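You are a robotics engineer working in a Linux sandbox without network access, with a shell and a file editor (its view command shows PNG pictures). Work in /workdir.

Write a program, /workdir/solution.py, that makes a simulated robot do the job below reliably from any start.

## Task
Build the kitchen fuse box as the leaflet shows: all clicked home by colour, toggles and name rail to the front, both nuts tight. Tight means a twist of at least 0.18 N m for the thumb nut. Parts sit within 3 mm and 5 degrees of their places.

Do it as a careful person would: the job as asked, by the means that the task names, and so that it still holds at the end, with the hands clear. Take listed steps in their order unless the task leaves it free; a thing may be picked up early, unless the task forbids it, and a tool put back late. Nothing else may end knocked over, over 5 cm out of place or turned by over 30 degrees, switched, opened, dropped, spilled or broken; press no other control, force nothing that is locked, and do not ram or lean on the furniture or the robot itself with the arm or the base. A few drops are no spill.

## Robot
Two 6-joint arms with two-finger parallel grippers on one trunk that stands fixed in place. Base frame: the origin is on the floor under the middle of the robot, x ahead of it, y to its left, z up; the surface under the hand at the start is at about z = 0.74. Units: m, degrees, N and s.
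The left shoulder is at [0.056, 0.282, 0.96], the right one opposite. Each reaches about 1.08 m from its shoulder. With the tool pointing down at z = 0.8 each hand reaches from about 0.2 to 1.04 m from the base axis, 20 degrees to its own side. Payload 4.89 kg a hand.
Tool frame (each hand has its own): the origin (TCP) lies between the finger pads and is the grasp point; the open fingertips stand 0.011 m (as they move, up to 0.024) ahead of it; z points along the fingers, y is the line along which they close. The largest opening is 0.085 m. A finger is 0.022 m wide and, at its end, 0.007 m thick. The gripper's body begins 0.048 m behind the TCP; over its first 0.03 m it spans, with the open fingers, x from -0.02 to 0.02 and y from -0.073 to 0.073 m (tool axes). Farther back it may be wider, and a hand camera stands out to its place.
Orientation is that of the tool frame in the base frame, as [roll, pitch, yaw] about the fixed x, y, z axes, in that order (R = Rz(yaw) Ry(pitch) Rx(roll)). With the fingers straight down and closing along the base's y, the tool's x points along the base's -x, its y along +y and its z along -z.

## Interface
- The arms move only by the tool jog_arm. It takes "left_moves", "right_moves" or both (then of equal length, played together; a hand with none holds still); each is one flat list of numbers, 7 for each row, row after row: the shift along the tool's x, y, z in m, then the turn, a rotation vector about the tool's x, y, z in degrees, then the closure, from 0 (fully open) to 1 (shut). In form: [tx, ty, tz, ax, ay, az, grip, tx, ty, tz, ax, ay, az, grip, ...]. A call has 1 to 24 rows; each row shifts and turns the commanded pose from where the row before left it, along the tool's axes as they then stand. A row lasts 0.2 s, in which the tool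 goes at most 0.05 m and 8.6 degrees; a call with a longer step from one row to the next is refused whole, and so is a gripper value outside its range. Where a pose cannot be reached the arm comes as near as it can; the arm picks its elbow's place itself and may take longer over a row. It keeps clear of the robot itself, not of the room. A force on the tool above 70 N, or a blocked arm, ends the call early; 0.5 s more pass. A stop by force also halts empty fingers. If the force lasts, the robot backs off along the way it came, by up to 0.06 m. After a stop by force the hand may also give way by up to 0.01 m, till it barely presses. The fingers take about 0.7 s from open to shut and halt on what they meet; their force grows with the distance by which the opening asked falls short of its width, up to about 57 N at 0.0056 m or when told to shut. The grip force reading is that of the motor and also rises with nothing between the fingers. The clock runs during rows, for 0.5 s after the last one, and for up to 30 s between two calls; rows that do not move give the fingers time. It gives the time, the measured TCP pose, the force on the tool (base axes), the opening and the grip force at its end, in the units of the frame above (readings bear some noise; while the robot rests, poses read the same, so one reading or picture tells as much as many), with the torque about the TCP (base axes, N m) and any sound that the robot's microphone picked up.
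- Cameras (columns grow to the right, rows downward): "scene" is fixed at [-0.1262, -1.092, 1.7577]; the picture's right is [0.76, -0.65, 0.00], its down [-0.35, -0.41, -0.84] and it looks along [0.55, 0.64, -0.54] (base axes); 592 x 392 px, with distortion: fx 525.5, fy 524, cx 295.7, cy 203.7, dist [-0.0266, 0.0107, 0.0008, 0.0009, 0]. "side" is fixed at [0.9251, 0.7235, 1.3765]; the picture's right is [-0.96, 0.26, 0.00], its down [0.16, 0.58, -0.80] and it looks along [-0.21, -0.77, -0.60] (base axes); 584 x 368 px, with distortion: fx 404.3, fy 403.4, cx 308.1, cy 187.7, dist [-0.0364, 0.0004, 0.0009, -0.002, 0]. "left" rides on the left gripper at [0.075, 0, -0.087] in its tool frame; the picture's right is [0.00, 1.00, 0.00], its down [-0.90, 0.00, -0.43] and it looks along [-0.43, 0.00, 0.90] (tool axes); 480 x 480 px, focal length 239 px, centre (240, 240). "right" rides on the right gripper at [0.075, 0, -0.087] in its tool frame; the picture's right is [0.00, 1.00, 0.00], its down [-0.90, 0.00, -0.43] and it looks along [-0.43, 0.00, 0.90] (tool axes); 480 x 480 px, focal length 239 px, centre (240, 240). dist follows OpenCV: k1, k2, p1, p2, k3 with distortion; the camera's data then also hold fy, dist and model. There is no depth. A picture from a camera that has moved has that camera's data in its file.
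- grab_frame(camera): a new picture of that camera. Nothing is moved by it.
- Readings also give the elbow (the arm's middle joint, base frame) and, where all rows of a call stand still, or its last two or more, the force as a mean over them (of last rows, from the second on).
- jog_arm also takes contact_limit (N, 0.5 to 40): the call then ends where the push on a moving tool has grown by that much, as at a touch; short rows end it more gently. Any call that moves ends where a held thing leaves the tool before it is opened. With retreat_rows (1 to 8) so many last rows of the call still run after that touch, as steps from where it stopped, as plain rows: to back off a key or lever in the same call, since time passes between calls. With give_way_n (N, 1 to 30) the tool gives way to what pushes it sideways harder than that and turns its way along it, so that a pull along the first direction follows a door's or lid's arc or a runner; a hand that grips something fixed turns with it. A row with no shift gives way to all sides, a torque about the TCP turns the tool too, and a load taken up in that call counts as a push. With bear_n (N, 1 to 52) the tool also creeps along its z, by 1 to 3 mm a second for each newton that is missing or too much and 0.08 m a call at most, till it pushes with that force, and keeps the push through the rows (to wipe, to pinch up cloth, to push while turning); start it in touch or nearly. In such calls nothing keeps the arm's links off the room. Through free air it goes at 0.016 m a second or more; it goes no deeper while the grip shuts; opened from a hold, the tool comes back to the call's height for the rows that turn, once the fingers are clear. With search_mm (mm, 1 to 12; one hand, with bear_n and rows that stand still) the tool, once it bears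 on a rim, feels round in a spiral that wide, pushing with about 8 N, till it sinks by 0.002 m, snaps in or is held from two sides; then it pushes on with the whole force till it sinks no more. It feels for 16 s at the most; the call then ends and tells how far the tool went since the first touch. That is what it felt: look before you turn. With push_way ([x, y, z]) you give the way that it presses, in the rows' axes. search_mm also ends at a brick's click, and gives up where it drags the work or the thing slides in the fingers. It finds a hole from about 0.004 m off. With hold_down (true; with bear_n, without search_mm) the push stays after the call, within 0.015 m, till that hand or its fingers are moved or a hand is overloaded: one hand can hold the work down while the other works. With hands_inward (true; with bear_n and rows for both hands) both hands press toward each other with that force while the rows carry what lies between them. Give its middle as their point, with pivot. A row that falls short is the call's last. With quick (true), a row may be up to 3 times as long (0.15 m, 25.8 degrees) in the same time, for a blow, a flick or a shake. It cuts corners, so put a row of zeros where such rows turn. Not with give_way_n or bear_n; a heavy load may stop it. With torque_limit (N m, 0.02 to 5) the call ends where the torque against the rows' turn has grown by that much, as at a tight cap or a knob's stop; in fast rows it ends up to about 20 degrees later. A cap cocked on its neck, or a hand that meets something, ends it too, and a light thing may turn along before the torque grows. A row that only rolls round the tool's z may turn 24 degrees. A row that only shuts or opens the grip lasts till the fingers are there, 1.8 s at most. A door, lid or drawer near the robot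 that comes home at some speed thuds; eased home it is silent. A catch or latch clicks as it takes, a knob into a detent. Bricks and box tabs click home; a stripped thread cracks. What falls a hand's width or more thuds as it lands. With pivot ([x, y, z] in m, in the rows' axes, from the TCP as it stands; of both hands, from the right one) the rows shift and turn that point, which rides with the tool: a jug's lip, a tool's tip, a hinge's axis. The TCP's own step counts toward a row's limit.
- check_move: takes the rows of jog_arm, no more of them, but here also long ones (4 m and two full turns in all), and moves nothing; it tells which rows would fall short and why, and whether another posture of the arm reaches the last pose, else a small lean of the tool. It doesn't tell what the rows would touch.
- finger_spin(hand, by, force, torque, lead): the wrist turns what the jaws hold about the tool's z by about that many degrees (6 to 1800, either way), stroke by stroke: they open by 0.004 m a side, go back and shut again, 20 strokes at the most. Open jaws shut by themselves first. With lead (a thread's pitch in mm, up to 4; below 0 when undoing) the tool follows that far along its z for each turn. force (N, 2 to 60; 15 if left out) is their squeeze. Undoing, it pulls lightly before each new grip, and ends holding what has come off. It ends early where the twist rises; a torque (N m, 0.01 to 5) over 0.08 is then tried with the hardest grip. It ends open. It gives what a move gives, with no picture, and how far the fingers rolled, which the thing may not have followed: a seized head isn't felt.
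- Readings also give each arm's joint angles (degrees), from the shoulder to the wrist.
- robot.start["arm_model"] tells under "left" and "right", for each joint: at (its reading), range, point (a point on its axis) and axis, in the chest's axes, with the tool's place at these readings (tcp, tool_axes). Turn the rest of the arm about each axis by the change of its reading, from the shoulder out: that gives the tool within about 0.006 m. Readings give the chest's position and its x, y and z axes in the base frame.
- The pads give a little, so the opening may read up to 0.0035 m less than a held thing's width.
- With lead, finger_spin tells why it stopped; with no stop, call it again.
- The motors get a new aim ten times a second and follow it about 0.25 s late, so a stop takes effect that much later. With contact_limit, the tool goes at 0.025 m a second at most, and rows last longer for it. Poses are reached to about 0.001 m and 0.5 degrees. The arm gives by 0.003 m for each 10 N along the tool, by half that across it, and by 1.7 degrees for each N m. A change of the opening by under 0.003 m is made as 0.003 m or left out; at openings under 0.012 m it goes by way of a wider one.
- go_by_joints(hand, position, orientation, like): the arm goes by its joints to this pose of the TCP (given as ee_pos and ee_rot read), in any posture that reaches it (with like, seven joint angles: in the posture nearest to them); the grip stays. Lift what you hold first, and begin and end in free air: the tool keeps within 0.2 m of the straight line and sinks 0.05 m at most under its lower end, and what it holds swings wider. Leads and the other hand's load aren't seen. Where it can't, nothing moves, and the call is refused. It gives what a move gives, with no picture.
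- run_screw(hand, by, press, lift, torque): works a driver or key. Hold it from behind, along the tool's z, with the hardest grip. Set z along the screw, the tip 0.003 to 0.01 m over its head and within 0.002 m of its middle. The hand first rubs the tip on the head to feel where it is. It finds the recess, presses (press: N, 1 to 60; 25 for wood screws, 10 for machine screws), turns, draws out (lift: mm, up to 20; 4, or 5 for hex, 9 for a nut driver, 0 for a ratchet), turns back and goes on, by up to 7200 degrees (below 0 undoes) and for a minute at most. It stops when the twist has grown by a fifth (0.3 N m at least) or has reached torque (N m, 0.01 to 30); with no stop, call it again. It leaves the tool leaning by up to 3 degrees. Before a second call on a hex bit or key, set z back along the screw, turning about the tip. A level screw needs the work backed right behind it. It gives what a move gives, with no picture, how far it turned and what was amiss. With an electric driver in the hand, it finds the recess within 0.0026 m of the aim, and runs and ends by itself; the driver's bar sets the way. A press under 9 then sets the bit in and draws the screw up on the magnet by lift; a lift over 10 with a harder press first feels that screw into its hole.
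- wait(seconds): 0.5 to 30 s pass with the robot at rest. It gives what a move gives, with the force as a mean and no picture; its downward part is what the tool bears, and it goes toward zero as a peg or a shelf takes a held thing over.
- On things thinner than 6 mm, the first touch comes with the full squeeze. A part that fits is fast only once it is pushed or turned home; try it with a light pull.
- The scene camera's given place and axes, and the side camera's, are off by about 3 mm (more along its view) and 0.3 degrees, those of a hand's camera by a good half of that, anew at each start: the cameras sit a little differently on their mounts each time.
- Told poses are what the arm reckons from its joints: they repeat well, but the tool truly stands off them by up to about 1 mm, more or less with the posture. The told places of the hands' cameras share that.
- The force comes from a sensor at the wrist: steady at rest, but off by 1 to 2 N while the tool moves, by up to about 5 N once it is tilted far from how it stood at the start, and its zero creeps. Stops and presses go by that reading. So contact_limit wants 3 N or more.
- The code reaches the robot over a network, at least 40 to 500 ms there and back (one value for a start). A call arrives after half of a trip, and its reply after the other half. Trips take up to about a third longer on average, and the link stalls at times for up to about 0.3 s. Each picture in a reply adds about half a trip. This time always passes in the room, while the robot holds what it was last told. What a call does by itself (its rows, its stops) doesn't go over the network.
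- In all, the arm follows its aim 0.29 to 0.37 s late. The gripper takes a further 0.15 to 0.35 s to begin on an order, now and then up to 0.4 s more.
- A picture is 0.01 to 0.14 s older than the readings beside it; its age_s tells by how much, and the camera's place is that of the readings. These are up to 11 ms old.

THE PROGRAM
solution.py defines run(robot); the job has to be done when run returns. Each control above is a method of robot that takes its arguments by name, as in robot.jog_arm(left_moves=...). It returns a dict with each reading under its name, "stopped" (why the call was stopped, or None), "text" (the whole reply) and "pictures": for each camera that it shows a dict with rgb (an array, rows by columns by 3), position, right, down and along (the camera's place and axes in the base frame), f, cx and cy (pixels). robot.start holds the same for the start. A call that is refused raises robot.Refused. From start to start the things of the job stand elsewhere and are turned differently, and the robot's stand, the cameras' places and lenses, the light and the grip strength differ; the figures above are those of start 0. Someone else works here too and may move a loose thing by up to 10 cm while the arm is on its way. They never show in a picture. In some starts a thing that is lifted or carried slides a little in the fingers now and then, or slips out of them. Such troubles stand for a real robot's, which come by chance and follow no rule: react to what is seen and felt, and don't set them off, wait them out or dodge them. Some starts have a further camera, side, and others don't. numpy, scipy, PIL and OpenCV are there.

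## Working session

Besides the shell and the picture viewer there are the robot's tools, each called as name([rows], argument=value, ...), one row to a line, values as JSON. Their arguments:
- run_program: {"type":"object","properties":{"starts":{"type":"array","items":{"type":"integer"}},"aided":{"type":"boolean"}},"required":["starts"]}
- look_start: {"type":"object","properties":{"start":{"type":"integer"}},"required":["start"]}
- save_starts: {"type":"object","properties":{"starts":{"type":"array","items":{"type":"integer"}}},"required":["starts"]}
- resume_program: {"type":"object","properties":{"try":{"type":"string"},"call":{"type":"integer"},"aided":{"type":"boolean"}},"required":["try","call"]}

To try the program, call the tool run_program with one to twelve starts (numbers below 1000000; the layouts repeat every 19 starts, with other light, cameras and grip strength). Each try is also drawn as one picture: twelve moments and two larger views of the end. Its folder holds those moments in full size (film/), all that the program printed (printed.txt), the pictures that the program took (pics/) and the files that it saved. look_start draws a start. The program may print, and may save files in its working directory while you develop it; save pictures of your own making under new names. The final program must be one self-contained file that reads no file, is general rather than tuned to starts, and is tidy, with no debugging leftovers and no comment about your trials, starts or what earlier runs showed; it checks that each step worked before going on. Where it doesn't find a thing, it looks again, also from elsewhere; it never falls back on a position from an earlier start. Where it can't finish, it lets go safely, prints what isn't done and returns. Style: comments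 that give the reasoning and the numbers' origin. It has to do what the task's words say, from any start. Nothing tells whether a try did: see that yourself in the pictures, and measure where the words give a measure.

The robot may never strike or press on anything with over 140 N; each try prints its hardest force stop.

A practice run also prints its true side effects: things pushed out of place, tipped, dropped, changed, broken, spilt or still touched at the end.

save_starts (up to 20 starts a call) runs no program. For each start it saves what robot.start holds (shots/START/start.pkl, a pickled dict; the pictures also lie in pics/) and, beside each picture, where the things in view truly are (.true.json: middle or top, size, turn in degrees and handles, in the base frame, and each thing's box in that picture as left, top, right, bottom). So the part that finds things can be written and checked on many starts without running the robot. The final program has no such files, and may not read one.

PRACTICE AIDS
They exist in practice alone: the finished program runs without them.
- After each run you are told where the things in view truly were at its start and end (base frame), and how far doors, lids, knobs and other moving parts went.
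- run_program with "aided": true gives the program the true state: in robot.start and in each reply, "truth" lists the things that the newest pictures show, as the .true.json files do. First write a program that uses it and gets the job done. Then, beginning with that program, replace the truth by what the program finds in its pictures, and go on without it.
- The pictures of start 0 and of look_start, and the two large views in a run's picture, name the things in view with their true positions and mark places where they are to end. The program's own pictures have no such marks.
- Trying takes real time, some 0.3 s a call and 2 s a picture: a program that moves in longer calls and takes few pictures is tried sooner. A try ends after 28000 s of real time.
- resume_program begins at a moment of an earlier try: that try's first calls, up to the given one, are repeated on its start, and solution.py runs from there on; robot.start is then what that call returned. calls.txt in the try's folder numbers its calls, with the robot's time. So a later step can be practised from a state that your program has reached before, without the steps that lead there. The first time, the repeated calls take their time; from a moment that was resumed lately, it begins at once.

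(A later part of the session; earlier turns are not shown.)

```bash
cd /workdir && cat src/a_geom.py src/b_parts.py
```

```text
import collections
import contextlib
import dataclasses
import functools
import itertools

import cv2
import numpy as np
from scipy import sparse
from scipy.sparse.csgraph import dijkstra
from scipy.spatial import ConvexHull
from scipy.spatial.transform import Rotation

# Lengths are mm and angles degrees throughout; only the robot's own calls are in m. A pose is a 4 x 4 matrix.
X, Y, Z = np.eye(3)


# ---------------------------------------------------------------------------------------------------- poses

def turn(vector):
    """The rotation matrix of a rotation vector in degrees."""
    return cv2.Rodrigues(np.radians(np.asarray(vector, float)))[0]


def turn_of(rotation):
    """The rotation vector, in degrees, of a rotation matrix."""
    return np.degrees(Rotation.from_matrix(rotation[:3, :3]).as_rotvec())


def pose(place=(0, 0, 0), rotation=None):
    result = np.eye(4)
    result[:3, 3] = place
    if rotation is not None:
        result[:3, :3] = rotation
    return result


def inverse(frame):
    return pose(-frame[:3, :3].T @ frame[:3, 3], frame[:3, :3].T)


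def apply(frame, points):
    return np.asarray(points, float) @ frame[:3, :3].T + frame[:3, 3]


def shifted(frame, by):
    return pose(frame[:3, 3] + by, frame[:3, :3])


def turned(frame, vector, about):
    """The frame turned by a rotation vector (world axes) about a point."""
    rotation = turn(vector)
    return pose(about + rotation @ (frame[:3, 3] - about), rotation @ frame[:3, :3])


def apart(a, b):
    """The distance and the angle between two poses."""
    cosine = (np.trace(a[:3, :3].T @ b[:3, :3]) - 1) / 2
    return np.linalg.norm(a[:3, 3] - b[:3, 3]), np.degrees(np.arccos(np.clip(cosine, -1, 1)))


def unit(vector):
    return np.asarray(vector, float) / (np.linalg.norm(vector, axis=-1, keepdims=True) + 1e-12)


# ---------------------------------------------------------------------------------------------------- shapes

def box(xs, ys, zs, colour):
    return np.array(list(itertools.product(xs, ys, zs)), float), colour


def prism(xs, outline, colour):
    """A convex outline in y and z, drawn out along x."""
    return np.array([(x, y, z) for x in xs for y, z in outline], float), colour


def cylinder(x, y, radius, zs, colour, sides=20):
    angles = (np.arange(sides) + 0.5) * 2 * np.pi / sides
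    return np.array([(x + radius * np.cos(a), y + radius * np.sin(a), z) for z in zs for a in angles]), colour


def both(span):
    """A span and its mirror image."""
    return [tuple(span), (-span[1], -span[0])]


class Shape:
    """A rigid thing as a union of coloured convex solids, with what ray casting and edge fitting need of it."""

    def __init__(self, solids, spacing=3.0):
        planes, self.first, edges = [], [], []
        self.first_corner = np.cumsum([0] + [len(corners) for corners, _ in solids[:-1]])
        for (corners, _), offset in zip(solids, self.first_corner):
            hull = ConvexHull(corners)
            self.first.append(sum(map(len, planes)))
            planes.append(hull.equations[np.unique(hull.equations.round(4) + 0.0, axis=0, return_index=True)[1]])
            for i, (triangle, neighbours) in enumerate(zip(hull.simplices, hull.neighbors)):
                for k, j in enumerate(neighbours):
                    if i < j and hull.equations[i, :3] @ hull.equations[j, :3] < 0.9999:
                        edges.append(np.delete(triangle, k) + offset)
        self.solid_of = np.repeat(np.arange(len(solids)), [len(p) for p in planes])
        self.normals, self.offsets = np.vstack(planes)[:, :3], np.vstack(planes)[:, 3]
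        self.colours = np.array([COLOURS[colour] for _, colour in solids], float)
        self.names = np.array([colour for _, colour in solids])
        self.corners = np.vstack([corners for corners, _ in solids])
        self.low, self.high = self.corners.min(0), self.corners.max(0)
        self.middle, self.radius = (self.low + self.high) / 2, np.linalg.norm(self.high - self.low) / 2
        # Points along the edges, without those that lie buried in another solid or come twice.
        ends, shares = [], []
        for a, b in edges:
            count = int(np.linalg.norm(self.corners[b] - self.corners[a]) / spacing + 0.4)
            ends += [(a, b)] * count
            shares += list((np.arange(count) + 0.5) / max(count, 1))
        ends, shares = np.array(ends), np.array(shares)[:, None]
        points = self.corners[ends[:, 0]] * (1 - shares) + self.corners[ends[:, 1]] * shares
        keep = np.unique(points.round(1) + 0.0, axis=0, return_index=True)[1]
        keep = np.sort(keep[self.distance(points[keep]) > -0.05])
        self.ends, self.shares, self.edge_points = ends[keep], shares[keep], points[keep]
        self.edge_ways = unit(self.corners[self.ends[:, 1]] - self.corners[self.ends[:, 0]])

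    def distance(self, points):
        """How far the points are outside (never overrated); below zero inside."""
        return np.maximum.reduceat(points @ self.normals.T + self.offsets, self.first, axis=1).min(1)

    def cast(self, origin, ways):
        """For rays from one origin: how far each goes to its first hit (inf for none) and which face that is."""
        slope = ways @ self.normals.T
        slope[np.abs(slope) < 1e-9] = 1e-9
        reach = -(self.normals @ origin + self.offsets) / slope
        entries = np.where(slope < 0, reach, -np.inf)
        enter = np.maximum.reduceat(entries, self.first, axis=1)
        leave = np.minimum.reduceat(np.where(slope > 0, reach, np.inf), self.first, axis=1)
        enter[(enter > leave) | (enter < 0)] = np.inf
        solid = enter.argmin(1)
        return enter.min(1), np.where(self.solid_of == solid[:, None], entries, -np.inf).argmax(1)


# ---------------------------------------------------------------------------------------------------- the kit
# All sizes were measured by fitting these solids to close pictures taken from many sides. The box's frame has its
# origin on the mat under the middle of the base, x along the rail (to the right, seen from the front), y to the
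# back and z up. Each part's frame has the same axes when the part is home, and its origin under the part's middle.

# What the cameras show for each material in middling light, on a face that looks up.
COLOURS = dict(white=(198, 200, 202), plate=(180, 184, 187), wall=(186, 188, 188), cover=(195, 196, 192),
               wood=(142, 127, 104), steel=(148, 154, 160), dark=(94, 98, 104), black=(50, 51, 53), mat=(64, 92, 76),
               table=(150, 160, 155), blue=(60, 103, 178), green=(64, 126, 72), yellow=(218, 179, 49),
               red=(164, 67, 64), grey=(119, 124, 132), orange=(205, 116, 56), brass=(135, 115, 62), screw=(66, 64, 64),
               copper=(172, 78, 36), sheen=(70, 70, 74), hole=(30, 32, 32))
ROW = ["yellow", "blue", "blue", "grey", "grey", "red"]  # the breakers after the leakage switch, as on the leaflet
PITCH = 18  # of the breakers on the rail
PLATE = 25.5  # the top of the base's plate, on which bars, breakers and cover sit
TABLE = -10.7  # the table's top
MAT = 740 - TABLE  # the top of the wiring board in the robot's frame, from the table's height as the task gives it
STUD_X, STUD_TOP, COVER_TOP = 100, 98.5, PLATE + 61


def base_solids():
    solids = [box((-130, 130), (-90, 90), (0, 17), "wood"), box((-117.6, 117.6), (-77.6, 77.6), (17, PLATE), "plate"),
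              box((-73, 73), (-17.5, 17.5), (PLATE, 32.2), "steel")]
    print_depth = (PLATE - 1, PLATE + 0.1)
    for side, colour in ((-1, "blue"), (1, "green")):
        solids += [box((side * 73, side * 79.7), (-21.8, 21.8), (PLATE, 45.3), "dark"),
                   cylinder(side * STUD_X, 0, 8, (PLATE, 83), "plate", 12),
                   cylinder(side * STUD_X, 0, 3, (83, STUD_TOP), "steel", 8),
                   box((side * 30, side * 60), (55, 63), print_depth, colour)]
        # A bar's holder: two U-shaped walls, 3 thick and 6 high.
        solids += [box(np.add(xs, side * 45), (48.5, 69.5), (PLATE, 31.4), "wall") for xs in both((35.5, 38.5))]
        solids += [box(np.add(xs, side * 45), np.add(ys, 59), (PLATE, 31.4), "wall")
                   for xs in both((12.2, 35.5)) for ys in both((7.5, 10.5))]
    solids.append(box((-71.7, -36.7), (-71.4, -60.6), print_depth, "white"))
    for i, colour in enumerate(ROW):
        solids.append(box(np.add((-35.7, -18.7), i * PITCH), (-71.4, -60.6), print_depth, colour))
    return solids


def device_solids(half, colour):
    """A breaker or the leakage switch: two feet, a body with the busbar's slot in front, a nose, toggle and screws."""
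    xs, nose = (-half, half), half - 0.5
    solids = [box((1 - half, half - 1), ys, (0, 6.5), "white") for ys in both((18.1, 41.1))]
    solids += [box(xs, ys, (32, 43.8), "white") for ys in ((-41.1, -34.8), (-31.3, -22.5), (22.5, 41.1))]
    solids += [cylinder(x, 32, 3.2, (43, 44), "black", 8) for x in ((0,) if half < 10 else (-9, 9))]
    return solids + [box(xs, (-41.1, 41.1), (6.5, 32), "white"), box((-nose, nose), (-22.5, 22.5), (32, 65.8), colour),
                     box((3 - nose, nose - 3), (-15.5, -8.5), (65.8, 72), "black")]


def cover_solids():
    """A lid with a window, two square holes and the name rail, on four walls."""
    lid = (58, 61)
    solids = [box((-118, 118), ys, lid, "cover") for ys in both((23.7, 78))]
    solids += [box(xs, ys, lid, "cover") for xs in both((73, 118)) for ys in both((4.2, 23.7))]
    solids += [box(xs, (-4.2, 4.2), lid, "cover") for xs in both((73, 95.7)) + both((104.1, 118))]
    solids += [box(xs, (-78, 78), (0, lid[0]), "cover") for xs in both((115.5, 118))]
    solids += [box((-115.5, 115.5), ys, (0, lid[0]), "cover") for ys in both((75.5, 78))]
    return solids + [box((-73, 73), (-51.8, -36), (61, 72.8), "dark"),
                     box((-71, 71), (-49.5, -38.3), (72, 72.9), "white")]


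class Kind:
    """A kind of part.

    shape: its looks. plain: the same without details too small to show their colour. bulk: its outer form, for
    collisions. centre: its centre of mass, roughly. zones: where it can be pinched, as (axis of the pinch, low corner,
    high corner); it is put home by the first. twins: the turns that leave it looking and working the same. entry: the
    way into its place, as offsets from there. caught: from this height over its place on, its sides are guided.
    """

    def __init__(self, name, solids, bulk, centre, zones, twins=(), entry=(), caught=0):
        self.name, self.solids, self.centre, self.zones = name, solids, np.array(centre, float), zones
        self.entry, self.caught = np.array(entry, float), caught
        self.shape = Shape(solids)
        self.plain = Shape([solid for solid in solids if solid[1] != "screw"])
        self.bulk = Shape(bulk or solids, spacing=7)
        self.twins = [np.eye(4)] + [turned(np.eye(4), vector, self.shape.middle) for vector in twins]
        self.round = name == "thumb nut"
        self.rests = self.find_rests()

    def standing(self, down):
        """The pose in which one of its directions points down, its centre is over the origin and its foot at z = 0."""
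        axis = np.cross(down, -Z)
        frame = pose(rotation=turn(180 * Y if down[2] > 0.999999 else unit(axis) * np.degrees(np.arctan2(np.linalg.norm(axis), -down[2]))))
        return shifted(frame, (*-apply(frame, self.centre)[:2], -apply(frame, self.bulk.corners)[:, 2].min()))

    def among(self, down, frames, angle):
        """Whether, its twins considered, a direction is that near to the one which points down in any of the poses."""
        return any(-frame[2, :3] @ twin[:3, :3] @ down > np.cos(np.radians(angle)) for twin in self.twins for frame in frames)

    def find_rests(self):
        """The poses in which it can lie on a level top: upright first, then the steadiest."""
        hull, rests = ConvexHull(self.bulk.corners), []
        for down in hull.equations[np.unique(hull.equations.round(4) + 0.0, axis=0, return_index=True)[1], :3]:
            rest, upright = self.standing(down), down[2] < -0.999999
            corners = apply(rest, self.bulk.corners)
            footing = -ConvexHull(corners[corners[:, 2] < 0.01, :2]).equations[:, 2].max()
            tipping = np.degrees(np.arctan2(footing, apply(rest, self.centre)[2]))
            if (tipping > 9 or upright) and not self.among(down, [other for _, other in rests], 1):
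                rests.append((1000 if upright else tipping, rest))
        return [rest for _, rest in sorted(rests, key=lambda item: -item[0])]

    def stances(self):
        """Its rests, then the ways in which it may lean on something: a golden spiral of directions, 14 degrees apart."""
        stances = list(self.rests)
        for i, z in enumerate(np.linspace(-0.995, 0.995, 210)):
            down = turn(137.5 * i * Z) @ (np.sqrt(1 - z * z), 0, z)
            if not self.among(down, stances, 9):
                stances.append(self.standing(down))
        return stances


def device(name, half, colour):
    xs = (-half, half)
    bulk = [box(xs, (-41, 41), (0, 44), "white"), box(xs, (-22.5, 22.5), (44, 66), colour),
            box((3.2 - half, half - 3.2), (-15.4, -8.6), (66, 72.5), "black")]
    zones = [(1, (-half, -22.5, 44), (half, 22.5, 66)), (0, (-half, -30, 8), (half, 41, 44)),
             (0, (-half, -22.5, 25), (half, 22.5, 66)), (2, (-half, 23, 0), (half, 41, 44)),
             (2, (-half, -41, 0), (half, -23, 44))]
    # It comes from the front, over the rail's end stops and 4 mm off its left neighbour, and only then closes that gap.
    return Kind(name, device_solids(half, colour), bulk, (0, 0, 30), zones, entry=[(4, -98, 25), (4, 0, 25), (0, 0, 23)], caught=4.5)


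def bar(name, colour):
    """A holder with rounded edges, which make it look a little smaller, under a brass strip with seven screws."""
    solids = [box((-34.7, 34.7), (-6.8, 6.8), (0.2, 17.8), colour), box((-31.9, 31.9), (-3.9, 3.9), (17.8, 22), "brass")]
    solids += [box((x - 2.1, x + 2.1), (-2.1, 2.1), (21.9, 22.1), "screw") for x in 8.6 * np.arange(-3, 4)]
    bulk = [box((-35, 35), (-7, 7), (0, 18), colour), box((-32, 32), (-4, 4), (18, 22), "brass")]
    zones = [(1, (-35, -7, 0), (35, 7, 18)), (0, (-35, -7, 0), (35, 7, 18)), (2, (-32, -4, 0), (32, 4, 22))]
    return Kind(name, solids, bulk, (0, 0, 10.5), zones, [180 * Z], entry=[(0, 0, 32), (0, 0, 13)], caught=4)


SWITCH = device("earth leakage switch", 17.5, "white")
BREAKERS = {colour: device(colour + " breaker", 8.5, colour) for colour in dict.fromkeys(ROW)}
NEUTRAL_BAR, EARTH_BAR = bar("neutral bar", "blue"), bar("earth bar", "green")
COMB = [box((-71.3, 71.3), (-13, 13), (8, 11.8), "orange"), box((-71.3, 71.3), (-13, -6.1), (11.8, 21), "orange")]  # flange, ridge
BUSBAR = Kind("busbar", COMB + [box((x - 2.5, x + 2.5), (8.2, 9.8), (0, 8), "copper") for x in PITCH * np.arange(-3.5, 4)],
              COMB + [box((-65.5, 65.5), (8.1, 9.9), (0, 8), "copper")], (0, -2, 11),
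              [(1, (-71, -13, 12), (71, -6, 21)), (1, (-71, -13, 8), (71, 13, 12)), (2, (-71, -13, 8), (71, -6, 21))],
              entry=[(0, -14, 30), (0, 0, 15)], caught=6)
BUSBAR.rests[0] = pose(12.5 * Z)  # upright, it hangs by its flange in a slotted rest
COVER = Kind("cover", cover_solids(), None, (0, -2, 42), [(1, (-73, -52, 61), (73, -36, 73))],
             entry=[(0, 0, 92), (0, 0, 23)], caught=6)
# A nut is turned by its upper half, so that the fingers pass over the breakers beside it. Its flat faces catch the light.
NUT = Kind("thumb nut", [cylinder(0, 0, 13.5, (0.05, 13.95), "black", 24), cylinder(0, 0, 13.49, (0, 14), "sheen", 24),
                         cylinder(0, 0, 3.2, (-0.1, 14.1), "hole", 8)], [cylinder(0, 0, 13.6, (0, 14), "black", 12)],
           (0, 0, 7), [(1, (-6, -13.5, 6.5), (6, 13.5, 14)), (1, (-6, -13.5, 0), (6, 13.5, 14))],
           [180 * Y, *np.outer(range(30, 360, 30), Z)], entry=[(0, 0, 27), (0, 0, 18)], caught=8.5)
BASE = Kind("base", base_solids(), None, (0, 0, 15), [])

# The leaflet's steps in their order, each with the part's place in the box's frame.
STEPS = [(NEUTRAL_BAR, (-45, 59, PLATE)), (EARTH_BAR, (45, 59, PLATE)), (SWITCH, (-54, 0, PLATE)),
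         *[(BREAKERS[colour], (-27 + i * PITCH, 0, PLATE)) for i, colour in enumerate(ROW)],
         (BUSBAR, (0, -42, PLATE + 36)), (COVER, (0, 0, PLATE)),
         (NUT, (-STUD_X, 0, COVER_TOP)), (NUT, (STUD_X, 0, COVER_TOP))]

# The workplace, in the box's frame: table, wiring board with the busbar's slotted rest, and the bench to the right.
FURNITURE = [box((-410, 410), (-390, 700), (-50, TABLE), "table"), box((-399.5, 399.5), (-140, 199.5), (TABLE, 0), "mat"),
             box((-390, -240), (-83, -71.3), (0, 20.7), "wood"), box((-390, -240), (-68.7, -62), (0, 20.7), "wood")]
BENCH = [box((428, 1200), (-138, 700), (124, 160), "steel"), box((440, 1200), (-120, 700), (-700, 124), "wall"),
         box((520, 1200), (-100, 700), (160, 215), "wall")]
# The leaflet leans back by 30 degrees; this wedge holds all of the space behind the board where it may stand.
LEAFLET = [prism((-270, 270), [(214, TABLE), (372, 262), (560, 262), (560, TABLE)], "cover")]
WORKPLACE = Shape(FURNITURE + BENCH, spacing=40)
```

```bash
cd /workdir && cat src/f_plan.py src/g_world.py
```

```text
# ---------------------------------------------------------------------------------------------------- planning
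# A part is moved by a grasp that suits both where it lies and where it is to go. Costs are in rough points: a
# grasp from straight above on a broad face costs about 10, a lean of 45 degrees 18 more, a change of hands 30.

STANDOFF = 60  # the hand comes in along its fingers from this far; from there the part is in the picture's middle
RETREAT = 30  # and goes back at least this far when it has let go
HOVER = 22  # a part is lifted and set down straight over this height


class Grasps:
    """The ways to pinch a kind of part: tool poses in the part's frame, with width, cost and number of the zone."""

    def __init__(self, kind):
        self.kind, self.by_tilt, tools, facts = kind, {}, [], []
        for zone, (axis, low, high) in enumerate(kind.zones):
            size, middle, y = np.subtract(high, low), np.add(low, high) / 2, np.eye(3)[axis]
            width, counts = size[axis], np.where(y, 1, np.ceil(size / 1.5))
            cells = np.array(list(itertools.product(*[((np.arange(n) + 0.5) / n - 0.5) * s for n, s in zip(counts, size)])))
            for angle in range(0, 360, 10):
                z = turn(angle * y) @ np.roll(y, 1)
                x, reach = np.cross(y, z), np.abs(z) @ size / 2
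                depths = np.arange(3, min(2 * reach, 33) + 0.1, 1.5)
                sides, tips = (a.reshape(-1, 1) for a in np.meshgrid((0, -4, 4, -8, 8, -14, 14, -21, 21), depths - reach))
                covered = (np.abs(cells @ x - sides) < 11) & (cells @ z < tips) & (cells @ z > tips - 37.5)
                area = covered.mean(1) * size.prod() / width
                # Weight and push turn a part in the fingers the more, the farther from the pads' patch they act.
                lever = middle + covered @ cells / np.maximum(covered.sum(1, keepdims=True), 1) - kind.centre
                cost = 2500 / np.maximum(area, 1) + 0.7 * np.abs(lever @ x) + 0.15 * np.abs(lever @ z) + 0.2 * np.abs(sides[:, 0])
                ends = middle + sides * x + tips * z
                corners = np.array([a * x + b * y for a in (-11, 0, 11) for b in (-width / 2 - 3, width / 2 + 3)])
                free = kind.bulk.distance((ends[:, None] + corners).reshape(-1, 3)).reshape(len(ends), -1).min(1) > 1.4
                for i in np.flatnonzero(free & (area >= 60)):
                    tools += [pose(ends[i] - reach_of_tips(width) * z, np.stack([s * x, s * y, z], 1)) for s in (1, -1)]
                    facts += [(width, cost[i], zone)] * 2
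        self.tools, (self.widths, self.costs, self.zones) = np.array(tools), np.array(facts).T
        if kind.round:
            copies = [pose(rotation=turn(yaw * Z)) for yaw in range(0, 180, 30)]
            self.tools = np.concatenate([copy @ self.tools for copy in copies])
            self.widths, self.costs, self.zones = (np.tile(a, len(copies)) for a in (self.widths, self.costs, self.zones))

    def skewed(self, frame, yaw, tilt):
        """The grasps, turned about the fingertips: round the vertical, and so that one finger stands higher."""
        tools, reach = frame @ self.tools, reach_of_tips(self.widths)[:, None]
        tips = tools[:, :3, 3] + reach * tools[:, :3, 2]
        tools[:, :3, :3] = turn(yaw * Z) @ tools[:, :3, :3] @ turn(tilt * X)
        tools[:, :3, 3] = tips - reach * tools[:, :3, 2]
        return inverse(frame) @ tools

    def costs_at(self, frame):
        """What each grasp's lean costs when the part lies in a pose; inf where the hand would meet the ground."""
        up = tuple(frame[2, :3].round(3))
        if up not in self.by_tilt:
            upward, lowest = np.array([*up, 0]) @ self.tools, np.empty(len(self.tools))
            for width in np.unique(self.widths):
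                points, same = hand_points(round(width)), self.widths == width
                lowest[same] = (upward[same, :3] @ points[ConvexHull(points).vertices].T).min(1) + upward[same, 3]
            leans = np.degrees(np.arccos(np.clip(-upward[:, 2], -1, 1)))
            free = (lowest > (self.kind.bulk.corners @ up).min() + 1.3) & (leans < 82)
            self.by_tilt[up] = np.where(free, 0.3 * leans + 0.02 * np.maximum(leans - 30, 0) ** 2, np.inf)
        return self.by_tilt[up]

    def righting_costs(self, frames, uprights, site):
        """For each of some poses in front of the board, about what it costs to bring the part into any upright one."""
        costs = self.costs + self.costs_at(frames[0]) + self.costs_at(uprights[0])
        usable = np.argsort(costs)[:400]
        tools = [np.array(poses)[:, None] @ self.tools[usable] for poses in (frames, uprights)]
        reached = [reachable(side, tools[0], 1.5) & reachable(side, tools[1], 1.5).any(0) for side in ("left", "right")]
        # A hand whose body, 130 mm behind the TCP, leans over toward the box may well lack room there.
        cramped = (inverse(site) @ tools[0] @ (0, 0, -130, 1))[..., 1] > -160
        return np.where(np.any(reached, 0), costs[usable] + 40 * cramped, np.inf).min(1)


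grasps_of = functools.lru_cache(maxsize=None)(Grasps)


def lean_of(tools):
    return np.degrees(np.arccos(np.clip(-tools[..., 2, 2], -1, 1)))


def backed(tool, by):
    return shifted(tool, -by * tool[:3, 2])


def hand_room(side, kind, frame, grasp, width, obstacles, offsets, margins, retreat):
    """The least room round the hand as it takes or leaves a part, and the opening to do that with.

    Shut, the hand moves by the offsets. Open by one of the margins, it moves back along its fingers by the retreat.
    """
    tool, room = frame @ grasp, 6.0
    for stop in [tool] + [shifted(tool, offset) for offset in offsets] + [backed(tool, retreat / 2), backed(tool, retreat)]:
        joints = joints_for(side, stop)
        room = min(room, room_at(obstacles, *posture(side, joints), hand_points(round(width)), 6)) if in_range(joints, 0.8) else 0
        if room < 1.3:
            return 0, None
    best = (0, None)
    for margin in margins:
        opening = min(OPEN, round(width + margin))
        points = hand_points(opening)
        # The part's own edges are tested against the hand too: a corner could hide between the hand's points.
        own = min(kind.bulk.distance(apply(grasp, points)).min(), hand_shape(opening).distance(apply(inverse(grasp), kind.bulk.edge_points)).min())
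        open_room = min(room, 2 * own, *(obstacles.clearance(apply(backed(tool, by), points), enough=6) for by in range(0, retreat + 1, 10)))
        if open_room > best[0] + 0.5:
            best = (open_room, opening)
        if open_room >= room:
            break
    return best if best[0] >= 1.3 else (0, None)


@functools.lru_cache(maxsize=None)
def hand_shape(opening):
    return Shape(hand_solids(opening) + CAMERA_BODY, spacing=50)


@dataclasses.dataclass
class Move:
    arm: Arm
    part: "Part"
    approach: np.ndarray  # the tool's pose in the part's frame before the fingers shut
    grasp: np.ndarray  # and after
    width: float
    target: np.ndarray  # the part's pose at the end
    opening: float  # of the fingers before they take the part
    release: float  # and after they have let go
    seats: bool  # whether the target is the part's place in the box
    cost: float


# Where no hand can come square to a part, it comes askew, and the shutting fingers turn the part.
SKEWS = sorted(itertools.product((0, -10, 10, -20, 20, -32, 32, -45, 45), (0, -10, 10, -20, 20)),
               key=lambda skew: abs(skew[0]) + 1.5 * abs(skew[1]))[1:]


def best_move(arms, busy, part, targets, obstacles, box, unrest, skew):
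    """The cheapest move of a part to one of the targets, each a pose and its cost; None if there is none.

    box: its pose, if the targets are the part's place in it. unrest: how much chance is mixed into the costs, so
    that a failed try is not simply repeated.
    """
    kind, grasps, seats, entry = part.kind, grasps_of(part.kind), box is not None, [HOVER * Z]
    if seats:
        entry = np.vstack([np.linspace(*kind.entry[:2], 6), kind.entry[2:]]) @ box[:3, :3].T

    def postures(side, tools):
        return joints_for(side, tools), reachable(side, tools)

    chance = np.random.default_rng(unrest)
    costs = grasps.costs + grasps.costs_at(part.frame) + unrest * chance.random(len(grasps.costs))
    # Askew, the pads meet a part at places that lie apart; more than 26 mm would take those off the pads.
    approaches = grasps.skewed(part.frame, *skew)
    costs[grasps.widths * np.sin(np.radians(np.hypot(skew[0], 3 * skew[1]).clip(0, 90))) > 26] = np.inf
    if seats:
        # The push that clicks a part home should come along the fingers; a nut needs the tool on its axis. A bar
        # has to be felt into its sharp-edged holder, which is worth setting it upright first.
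        leans, most = lean_of(grasps.tools), 11 if kind in (NEUTRAL_BAR, EARTH_BAR) and part.frame[2, 2] < 0.9 else 31
        fitting = (leans < 1) & (np.abs(grasps.tools[:, :2, 3]).max(1) < 0.1) if kind.round else leans < most
        costs = np.where(fitting & (grasps.zones == 0), costs + 2 * leans, np.inf)
    options = []
    for a, arm in enumerate(arms):
        usable = np.flatnonzero(costs < np.inf)
        first, reached = postures(arm.side, part.frame @ approaches[usable])
        usable, first = usable[reached], first[reached]
        for t, (target, extra) in enumerate(targets):
            at_target = grasps.costs_at(target) + extra + unrest * chance.random()
            both_ends = at_target[usable] < np.inf
            chosen, start = usable[both_ends], first[both_ends]
            last, reached = postures(arm.side, target @ grasps.tools[chosen])
            total = (costs[chosen] + at_target[chosen] + (0 if arm is busy else 30)
                     + 0.03 * effort(arm, start) + 0.04 * np.abs(last - start).max(1))
            options.append(np.c_[total, np.full(len(chosen), a), np.full(len(chosen), t), chosen][reached])
    options = np.vstack(options or [np.empty((0, 4))])
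    best, best_cost, taking, tests = None, np.inf, {}, 0
    for cost, a, t, i in options[np.argsort(options[:, 0])]:
        if cost >= best_cost or tests > (2500 if best is None else 150):
            break
        arm, target, approach, grasp, width = arms[int(a)], targets[int(t)][0], approaches[int(i)], grasps.tools[int(i)], grasps.widths[int(i)]
        if (a, i) not in taking:
            taking[a, i] = hand_room(arm.side, kind, part.frame, approach, width, obstacles, (HOVER / 2 * Z, HOVER * Z),
                                     (16, 9, 26, 38) if any(skew) else (16, 9), STANDOFF)
            tests += 1
        if taking[a, i][0]:
            leaving = hand_room(arm.side, kind, target, grasp, width, obstacles, entry, (10, 5), RETREAT)
            tests += 1
            cost += 30 / taking[a, i][0] + 30 / max(leaving[0], 1e-9) - 10
            if leaving[0] and cost < best_cost:
                best, best_cost = Move(arm, part, approach, grasp, width, target, taking[a, i][1], leaving[1], seats, cost), cost
                best.facts = str(skew) + ' cost %.0f tests %d/%d room %.1f %.1f zone %d' % (cost, tests, len(options), taking[a, i][0], leaving[0], grasps.zones[int(i)])  #D
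    return best


# ---------------------------------------------------------------------------------------------------- what lies where

# Till the box is found, the hands stay above everything; while a part is missing, above the tallest part.
TALLEST = 85
EVERYTHING = Shape([box((250, 1500), (-900, 900), (0, MAT + 210), "table")], spacing=500)
ANY_PART = Shape([box((-410, 410), (-390, 215), (TABLE, TALLEST), "table")], spacing=500)
BEHIND = Shape(LEAFLET, spacing=200)


class Part:
    def __init__(self, kind, frame, score):
        self.kind, self.frame, self.score = kind, frame, score
        self.pictures = []  # for a part that leans: those from which its pose was worked out


def separation(a, b):
    return b.kind.bulk.distance(apply(inverse(b.frame) @ a.frame, a.kind.bulk.edge_points)).min()


def clash(a, b):
    """Whether two parts would take up the same room."""
    def reaches_into(one, other):
        core = 0.6 * one.kind.bulk.edge_points + 0.4 * one.kind.centre
        return other.kind.bulk.distance(apply(inverse(other.frame) @ one.frame, core)).min() < -1

    near = np.linalg.norm(apply(a.frame, a.kind.shape.middle) - apply(b.frame, b.kind.shape.middle)) < a.kind.shape.radius + b.kind.shape.radius
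    return near and (reaches_into(a, b) or reaches_into(b, a))


def same_pose(kind, a, b):
    """Whether two poses of a part are within 10 mm and 20 degrees of each other, its twins considered."""
    return any(np.less(apart(a @ pose(kind.centre), b @ twin @ pose(kind.centre)), (10, 20)).all() for twin in kind.twins)


def level(frame):
    """The level pose on the mat that has the same place and heading."""
    return pose((*frame[:2, 3], MAT), turn(np.degrees(np.arctan2(frame[1, 0], frame[0, 0])) * Z))


class World:
    """What the pictures have told so far: the workplace, the box as far as it is built, and the loose parts."""

    def __init__(self):
        self.site = None  # the pose of the furniture, which is that of the box when first seen
        self.box = Part(BASE, None, 0)
        self.parts = []
        self.needed = collections.Counter(kind for kind, _ in STEPS)
        self.leads = []  # the places that call for a closer look
        self.inspected = []  # and those that have had one in the present search
        self.glimpses = []  # what has looked somewhat like a missing part
        self.refuted = []  # the parts that a later picture did not show where they had been seen

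    def at_hand(self, kind):
        return [part for part in self.parts if part.kind is kind]

    def missing(self):
        return self.needed - collections.Counter(part.kind for part in self.parts)

    def note_lead(self, part):
        place = apply(part.frame, part.kind.centre)[:2]
        if all(np.linalg.norm(place - lead) > 60 for lead in self.leads):
            self.leads.append(place)

    def lose(self, part):
        self.parts.remove(part)
        self.note_lead(part)

    def build_in(self, part, place):
        """From now on the part belongs to the box, and helps to tell where that is."""
        solids = self.box.kind.solids + [(apply(place, corners), colour) for corners, colour in part.kind.solids]
        self.box.kind = Kind("box", solids, None, BASE.centre, [])
        self.parts.remove(part)
        self.needed[part.kind] -= 1

    def scene(self, *without):
        return [(WORKPLACE, self.site)] + [(p.kind.shape, p.frame) for p in [self.box] + self.parts if p not in without]

    def obstacles(self, without=None, unknown=False):
        if self.site is None:
            return Obstacles([(EVERYTHING, np.eye(4))])
        fixed = [WORKPLACE, BEHIND] + [ANY_PART] * unknown
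        return Obstacles([(shape, self.site) for shape in fixed] + [(p.kind.bulk, p.frame) for p in [self.box] + self.parts if p is not without])

    def free_places(self, part, rotation):
        """The poses on the bare table in front of the board in which a part, turned that way, is well clear of all else."""
        kind = part.kind
        corners = (kind.bulk.corners - kind.centre) @ rotation.T @ self.site[:3, :3]
        y, z = min(-225, -155 - corners[:, 1].max()), TABLE - corners[:, 2].min()
        for x in (0, -150, 150, -270, 270):
            there = Part(kind, pose(apply(self.site, (x, y, z)) - rotation @ kind.centre, rotation), 0)
            near = [other for other in self.parts if other is not part and apart(there.frame, other.frame)[0] < 380]
            if y + corners[:, 1].min() > -375 and all(min(separation(there, other), separation(other, there)) > 45 for other in near):
                yield there.frame

    def find_box(self, picture):
        """Searches the whole picture for the box."""
        overhead, kind = Overhead(picture, (250, -550), (1250, 550), []), self.box.kind
        score, share, frame = best_of(fit_lying([picture], kind, frame, [(WORKPLACE, frame if self.site is None else self.site)])
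                                      for _, frame in overhead.matches(kind, 0, 3))
        log('find_box %.2f %.2f' % (score, share), frame[:3, 3])  #D
        if score > SEEN and share > 0.6:
            self.box.frame, self.box.score = level(frame), score

    def sight_box(self, picture):
        """Fits the box near where it was. It is loose and may have been nudged."""
        kind, scene, start = self.box.kind, self.scene(self.box), level(self.box.frame)
        seen = fitted([picture], kind, start, scene, (2.5, 2.5, 0.7, 0.15, 0.15, 1), 5)
        if seen.score < 0.5:
            wider = fit([picture], kind.shape, start, scene, (8, 8, 0.5, 0.1, 0.1, 4), 16)
            other = fitted([picture], kind, wider, scene, (3, 3, 0.7, 0.15, 0.15, 2), 5)
            seen = other if other.score > seen.score + 0.12 else seen
        log('   box %.2f %.2f' % seen[:2], (inverse(self.site) @ seen.frame)[:3, 3], turn_of(inverse(self.site) @ seen.frame))  #D
        return seen

    def follow_box(self, picture):
        """Corrects the box's pose by a picture that shows a part of it."""
        seen = self.sight_box(picture)
        if seen.score < 0.25:
            self.box.score = 0
            raise Changed("the box is not where it was")
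        self.box.frame = seen.frame

    def was_refuted(self, part):
        return any(other.kind is part.kind and same_pose(part.kind, part.frame, other.frame) for other in self.refuted)

    def review(self, picture, chosen=None):
        """Corrects the pose of the chosen part, and checks that the others in the picture are where they were.

        A part that is hidden is not doubted, nor is one that was found again where it had been missed.
        """
        for part in sorted(self.parts, key=lambda part: part is chosen):
            kind, scene, proven = part.kind, self.scene(part), self.was_refuted(part)
            score, share = agreement(picture, kind, part.frame, scene)
            if share < 0.3 or (part is not chosen and (share < 0.7 or score > 0.35 or proven)):
                continue
            if not part.pictures:
                seen = fit_lying([picture], kind, part.frame, scene, 7)
            elif part is chosen:
                part.pictures = [picture] + part.pictures[-5:]
                seen = nudged(picture, kind, fit_leaning(part.pictures, kind, part.frame, scene).frame, scene)
            else:
                seen = nudged(picture, kind, part.frame, scene)
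            log('   review', part.kind.name, '%.2f %.2f' % (seen.score, share), (seen.frame - part.frame)[:3, 3], turn_of(seen.frame @ inverse(part.frame)))  #D
            # A fit that lands far off may have met the wrong edges; only the chosen part gets a second look anyway.
            if seen.score > 0.36 and (part is chosen or same_pose(kind, part.frame, seen.frame)):
                part.frame, part.score = seen.frame, max(seen.score, SEEN if part is chosen else part.score)
            elif not (proven and seen.score > 0.2):
                self.refuted.append(part)
                self.lose(part)

    def guesses(self, overhead, kind, stances, floors, count):
        """That many different poses of a kind of part whose templates match, the best first."""
        matches = [match for floor in floors for stance in stances for match in overhead.matches(kind, stance, self.needed[kind] + 2, floor)]
        scene, frames = self.scene(), []
        for match, frame in sorted(matches, key=lambda match: -match[0])[:12 * count]:
            if match > 0.45 and len(frames) < count:
                frame = rested(overhead.picture, kind, frame, scene)
                # The leaflet's pictures, from y = 235 on, are not parts.
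                _, y, z = apply(inverse(self.site) @ frame, kind.centre)
                if y < 235 and z > TABLE - 10 and not any(same_pose(kind, frame, other) for other in frames):
                    if not any(clash(Part(kind, frame, 0), other) for other in self.parts):
                        frames.append(frame)
        return frames

    def accept(self, pictures, found, known=()):
        """Takes the best explanations first; each new one has to hold with the others in the scene."""
        for part in sorted([*known, *found], key=lambda part: -part.score - 0.05 * (part in known)):
            # Several pictures give a wrong pose of a boxy part up to 0.5.
            enough = SURE if self.was_refuted(part) and part not in known else SEEN + 0.05 * (len(pictures) > 1)
            if part.score >= enough and self.missing()[part.kind] and not any(clash(part, other) for other in self.parts):
                score, share, _ = judged(pictures, part.kind, part.frame, self.scene())
                if part in known or (score > 0.42 - 0.12 * (len(pictures) > 1) and share > 0.42):
                    self.parts.append(part)
                    if part not in known: log('   found', part.kind.name, '%.2f' % part.score, apply(inverse(self.site) @ part.frame, part.kind.shape.middle), 'up', part.frame[2, :3])  #D
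        if not self.missing():
            self.leads = []

    def search(self, picture, contested=(), usual=False):
        """Looks for missing parts that lie flat, and for a better pose for those contested parts that are in doubt.

        usual: only as they are laid out for work, which is upright or, for some, on the side.
        """
        doubtful = [part for part in contested if part in self.parts and part.score < SURE and not part.pictures]
        self.parts = [part for part in self.parts if part not in doubtful]
        scene, corners, found = self.scene(), apply(self.site, [(-450, -430, 0), (450, 300, 0)]), []
        overhead = Overhead(picture, corners.min(0), corners.max(0), [] if usual else scene)
        for kind in self.missing():
            stances = range({SWITCH: 3, NEUTRAL_BAR: 2, EARTH_BAR: 2}.get(kind, 1) if usual else len(kind.rests))
            for frame in self.guesses(overhead, kind, stances, [0], 5):
                score, share, frame = fit_lying([picture], kind, frame, scene)
                # One picture cannot tell a part on top of another from that other one.
                grounded = apply(frame, kind.bulk.corners)[:, 2].min() < MAT + (15 if kind is BUSBAR else 3)
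                found.append(Part(kind, frame, score * min(1, 0.3 + share) * (share > 0.5 and grounded)))
        self.accept([picture], found, doubtful)
        for part in found:
            if part in self.parts and not steady(part.kind, part.frame, self.scene(part)):
                self.lose(part)
        self.glimpses += [part for part in found if part.score > 0.2 and part not in self.parts]

    def likely_places(self, kind, glimpses):
        """Where something like a kind of part has been glimpsed that is nothing else, the most alike first."""
        places = []
        for part in sorted(glimpses, key=lambda part: -part.score):
            place = apply(part.frame, kind.centre)[:2]
            new = all(np.linalg.norm(place - other) > 55 for other in places + self.inspected + self.leads)
            if part.kind is kind and new and not any(clash(part, other) for other in self.parts):
                places.append(place)
        return places

    def study(self, pictures, place):
        """Takes in pictures of a place where something has happened. A fallen part may hide the box, or have shifted it."""
        box = self.sight_box(pictures[0])
        if box.share > 0.6 and box.score > 0.5:
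            self.box.frame = box.frame
        elif box.share > 0.6:
            self.find_box(pictures[0])
        self.review(pictures[0])
        self.search_closely(pictures, place)

    def search_closely(self, pictures, place):
        """Looks for the missing parts round a place, however they may have fallen, in pictures from several sides.

        The many ways of leaning are tried only where no flat pose explains the pictures well.
        """
        overhead, found = Overhead(pictures[0], place - 170, place + 170, self.scene()), []
        for leaning in (False, True):
            self.parts = [part for part in self.parts if part not in found or part.score > SURE]
            scene = self.scene()
            for kind in self.missing():
                stances = range(len(kind.rests), len(kind.stances)) if leaning else range(len(kind.rests))
                for frame in self.guesses(overhead, kind, stances, (-5, 25, 75)[:3 - leaning], 16 if leaning else 10):
                    score, share, frame = fit_leaning(pictures, kind, frame, scene)
                    supported = apart(frame, rested(pictures[0], kind, frame, scene))[0] < 7
                    found.append(Part(kind, frame, score * supported))
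                    if not (lies_flat(kind, frame) and steady(kind, frame, scene)):
                        found[-1].pictures = pictures
            self.accept(pictures, [part for part in found if part not in self.parts])
        self.inspected.append(place)
        for kind in self.missing():  # what looks promising gets a look of its own
            for lead in self.likely_places(kind, [part for part in found if part.score > 0.33])[:1]:
                self.leads.append(lead)
```

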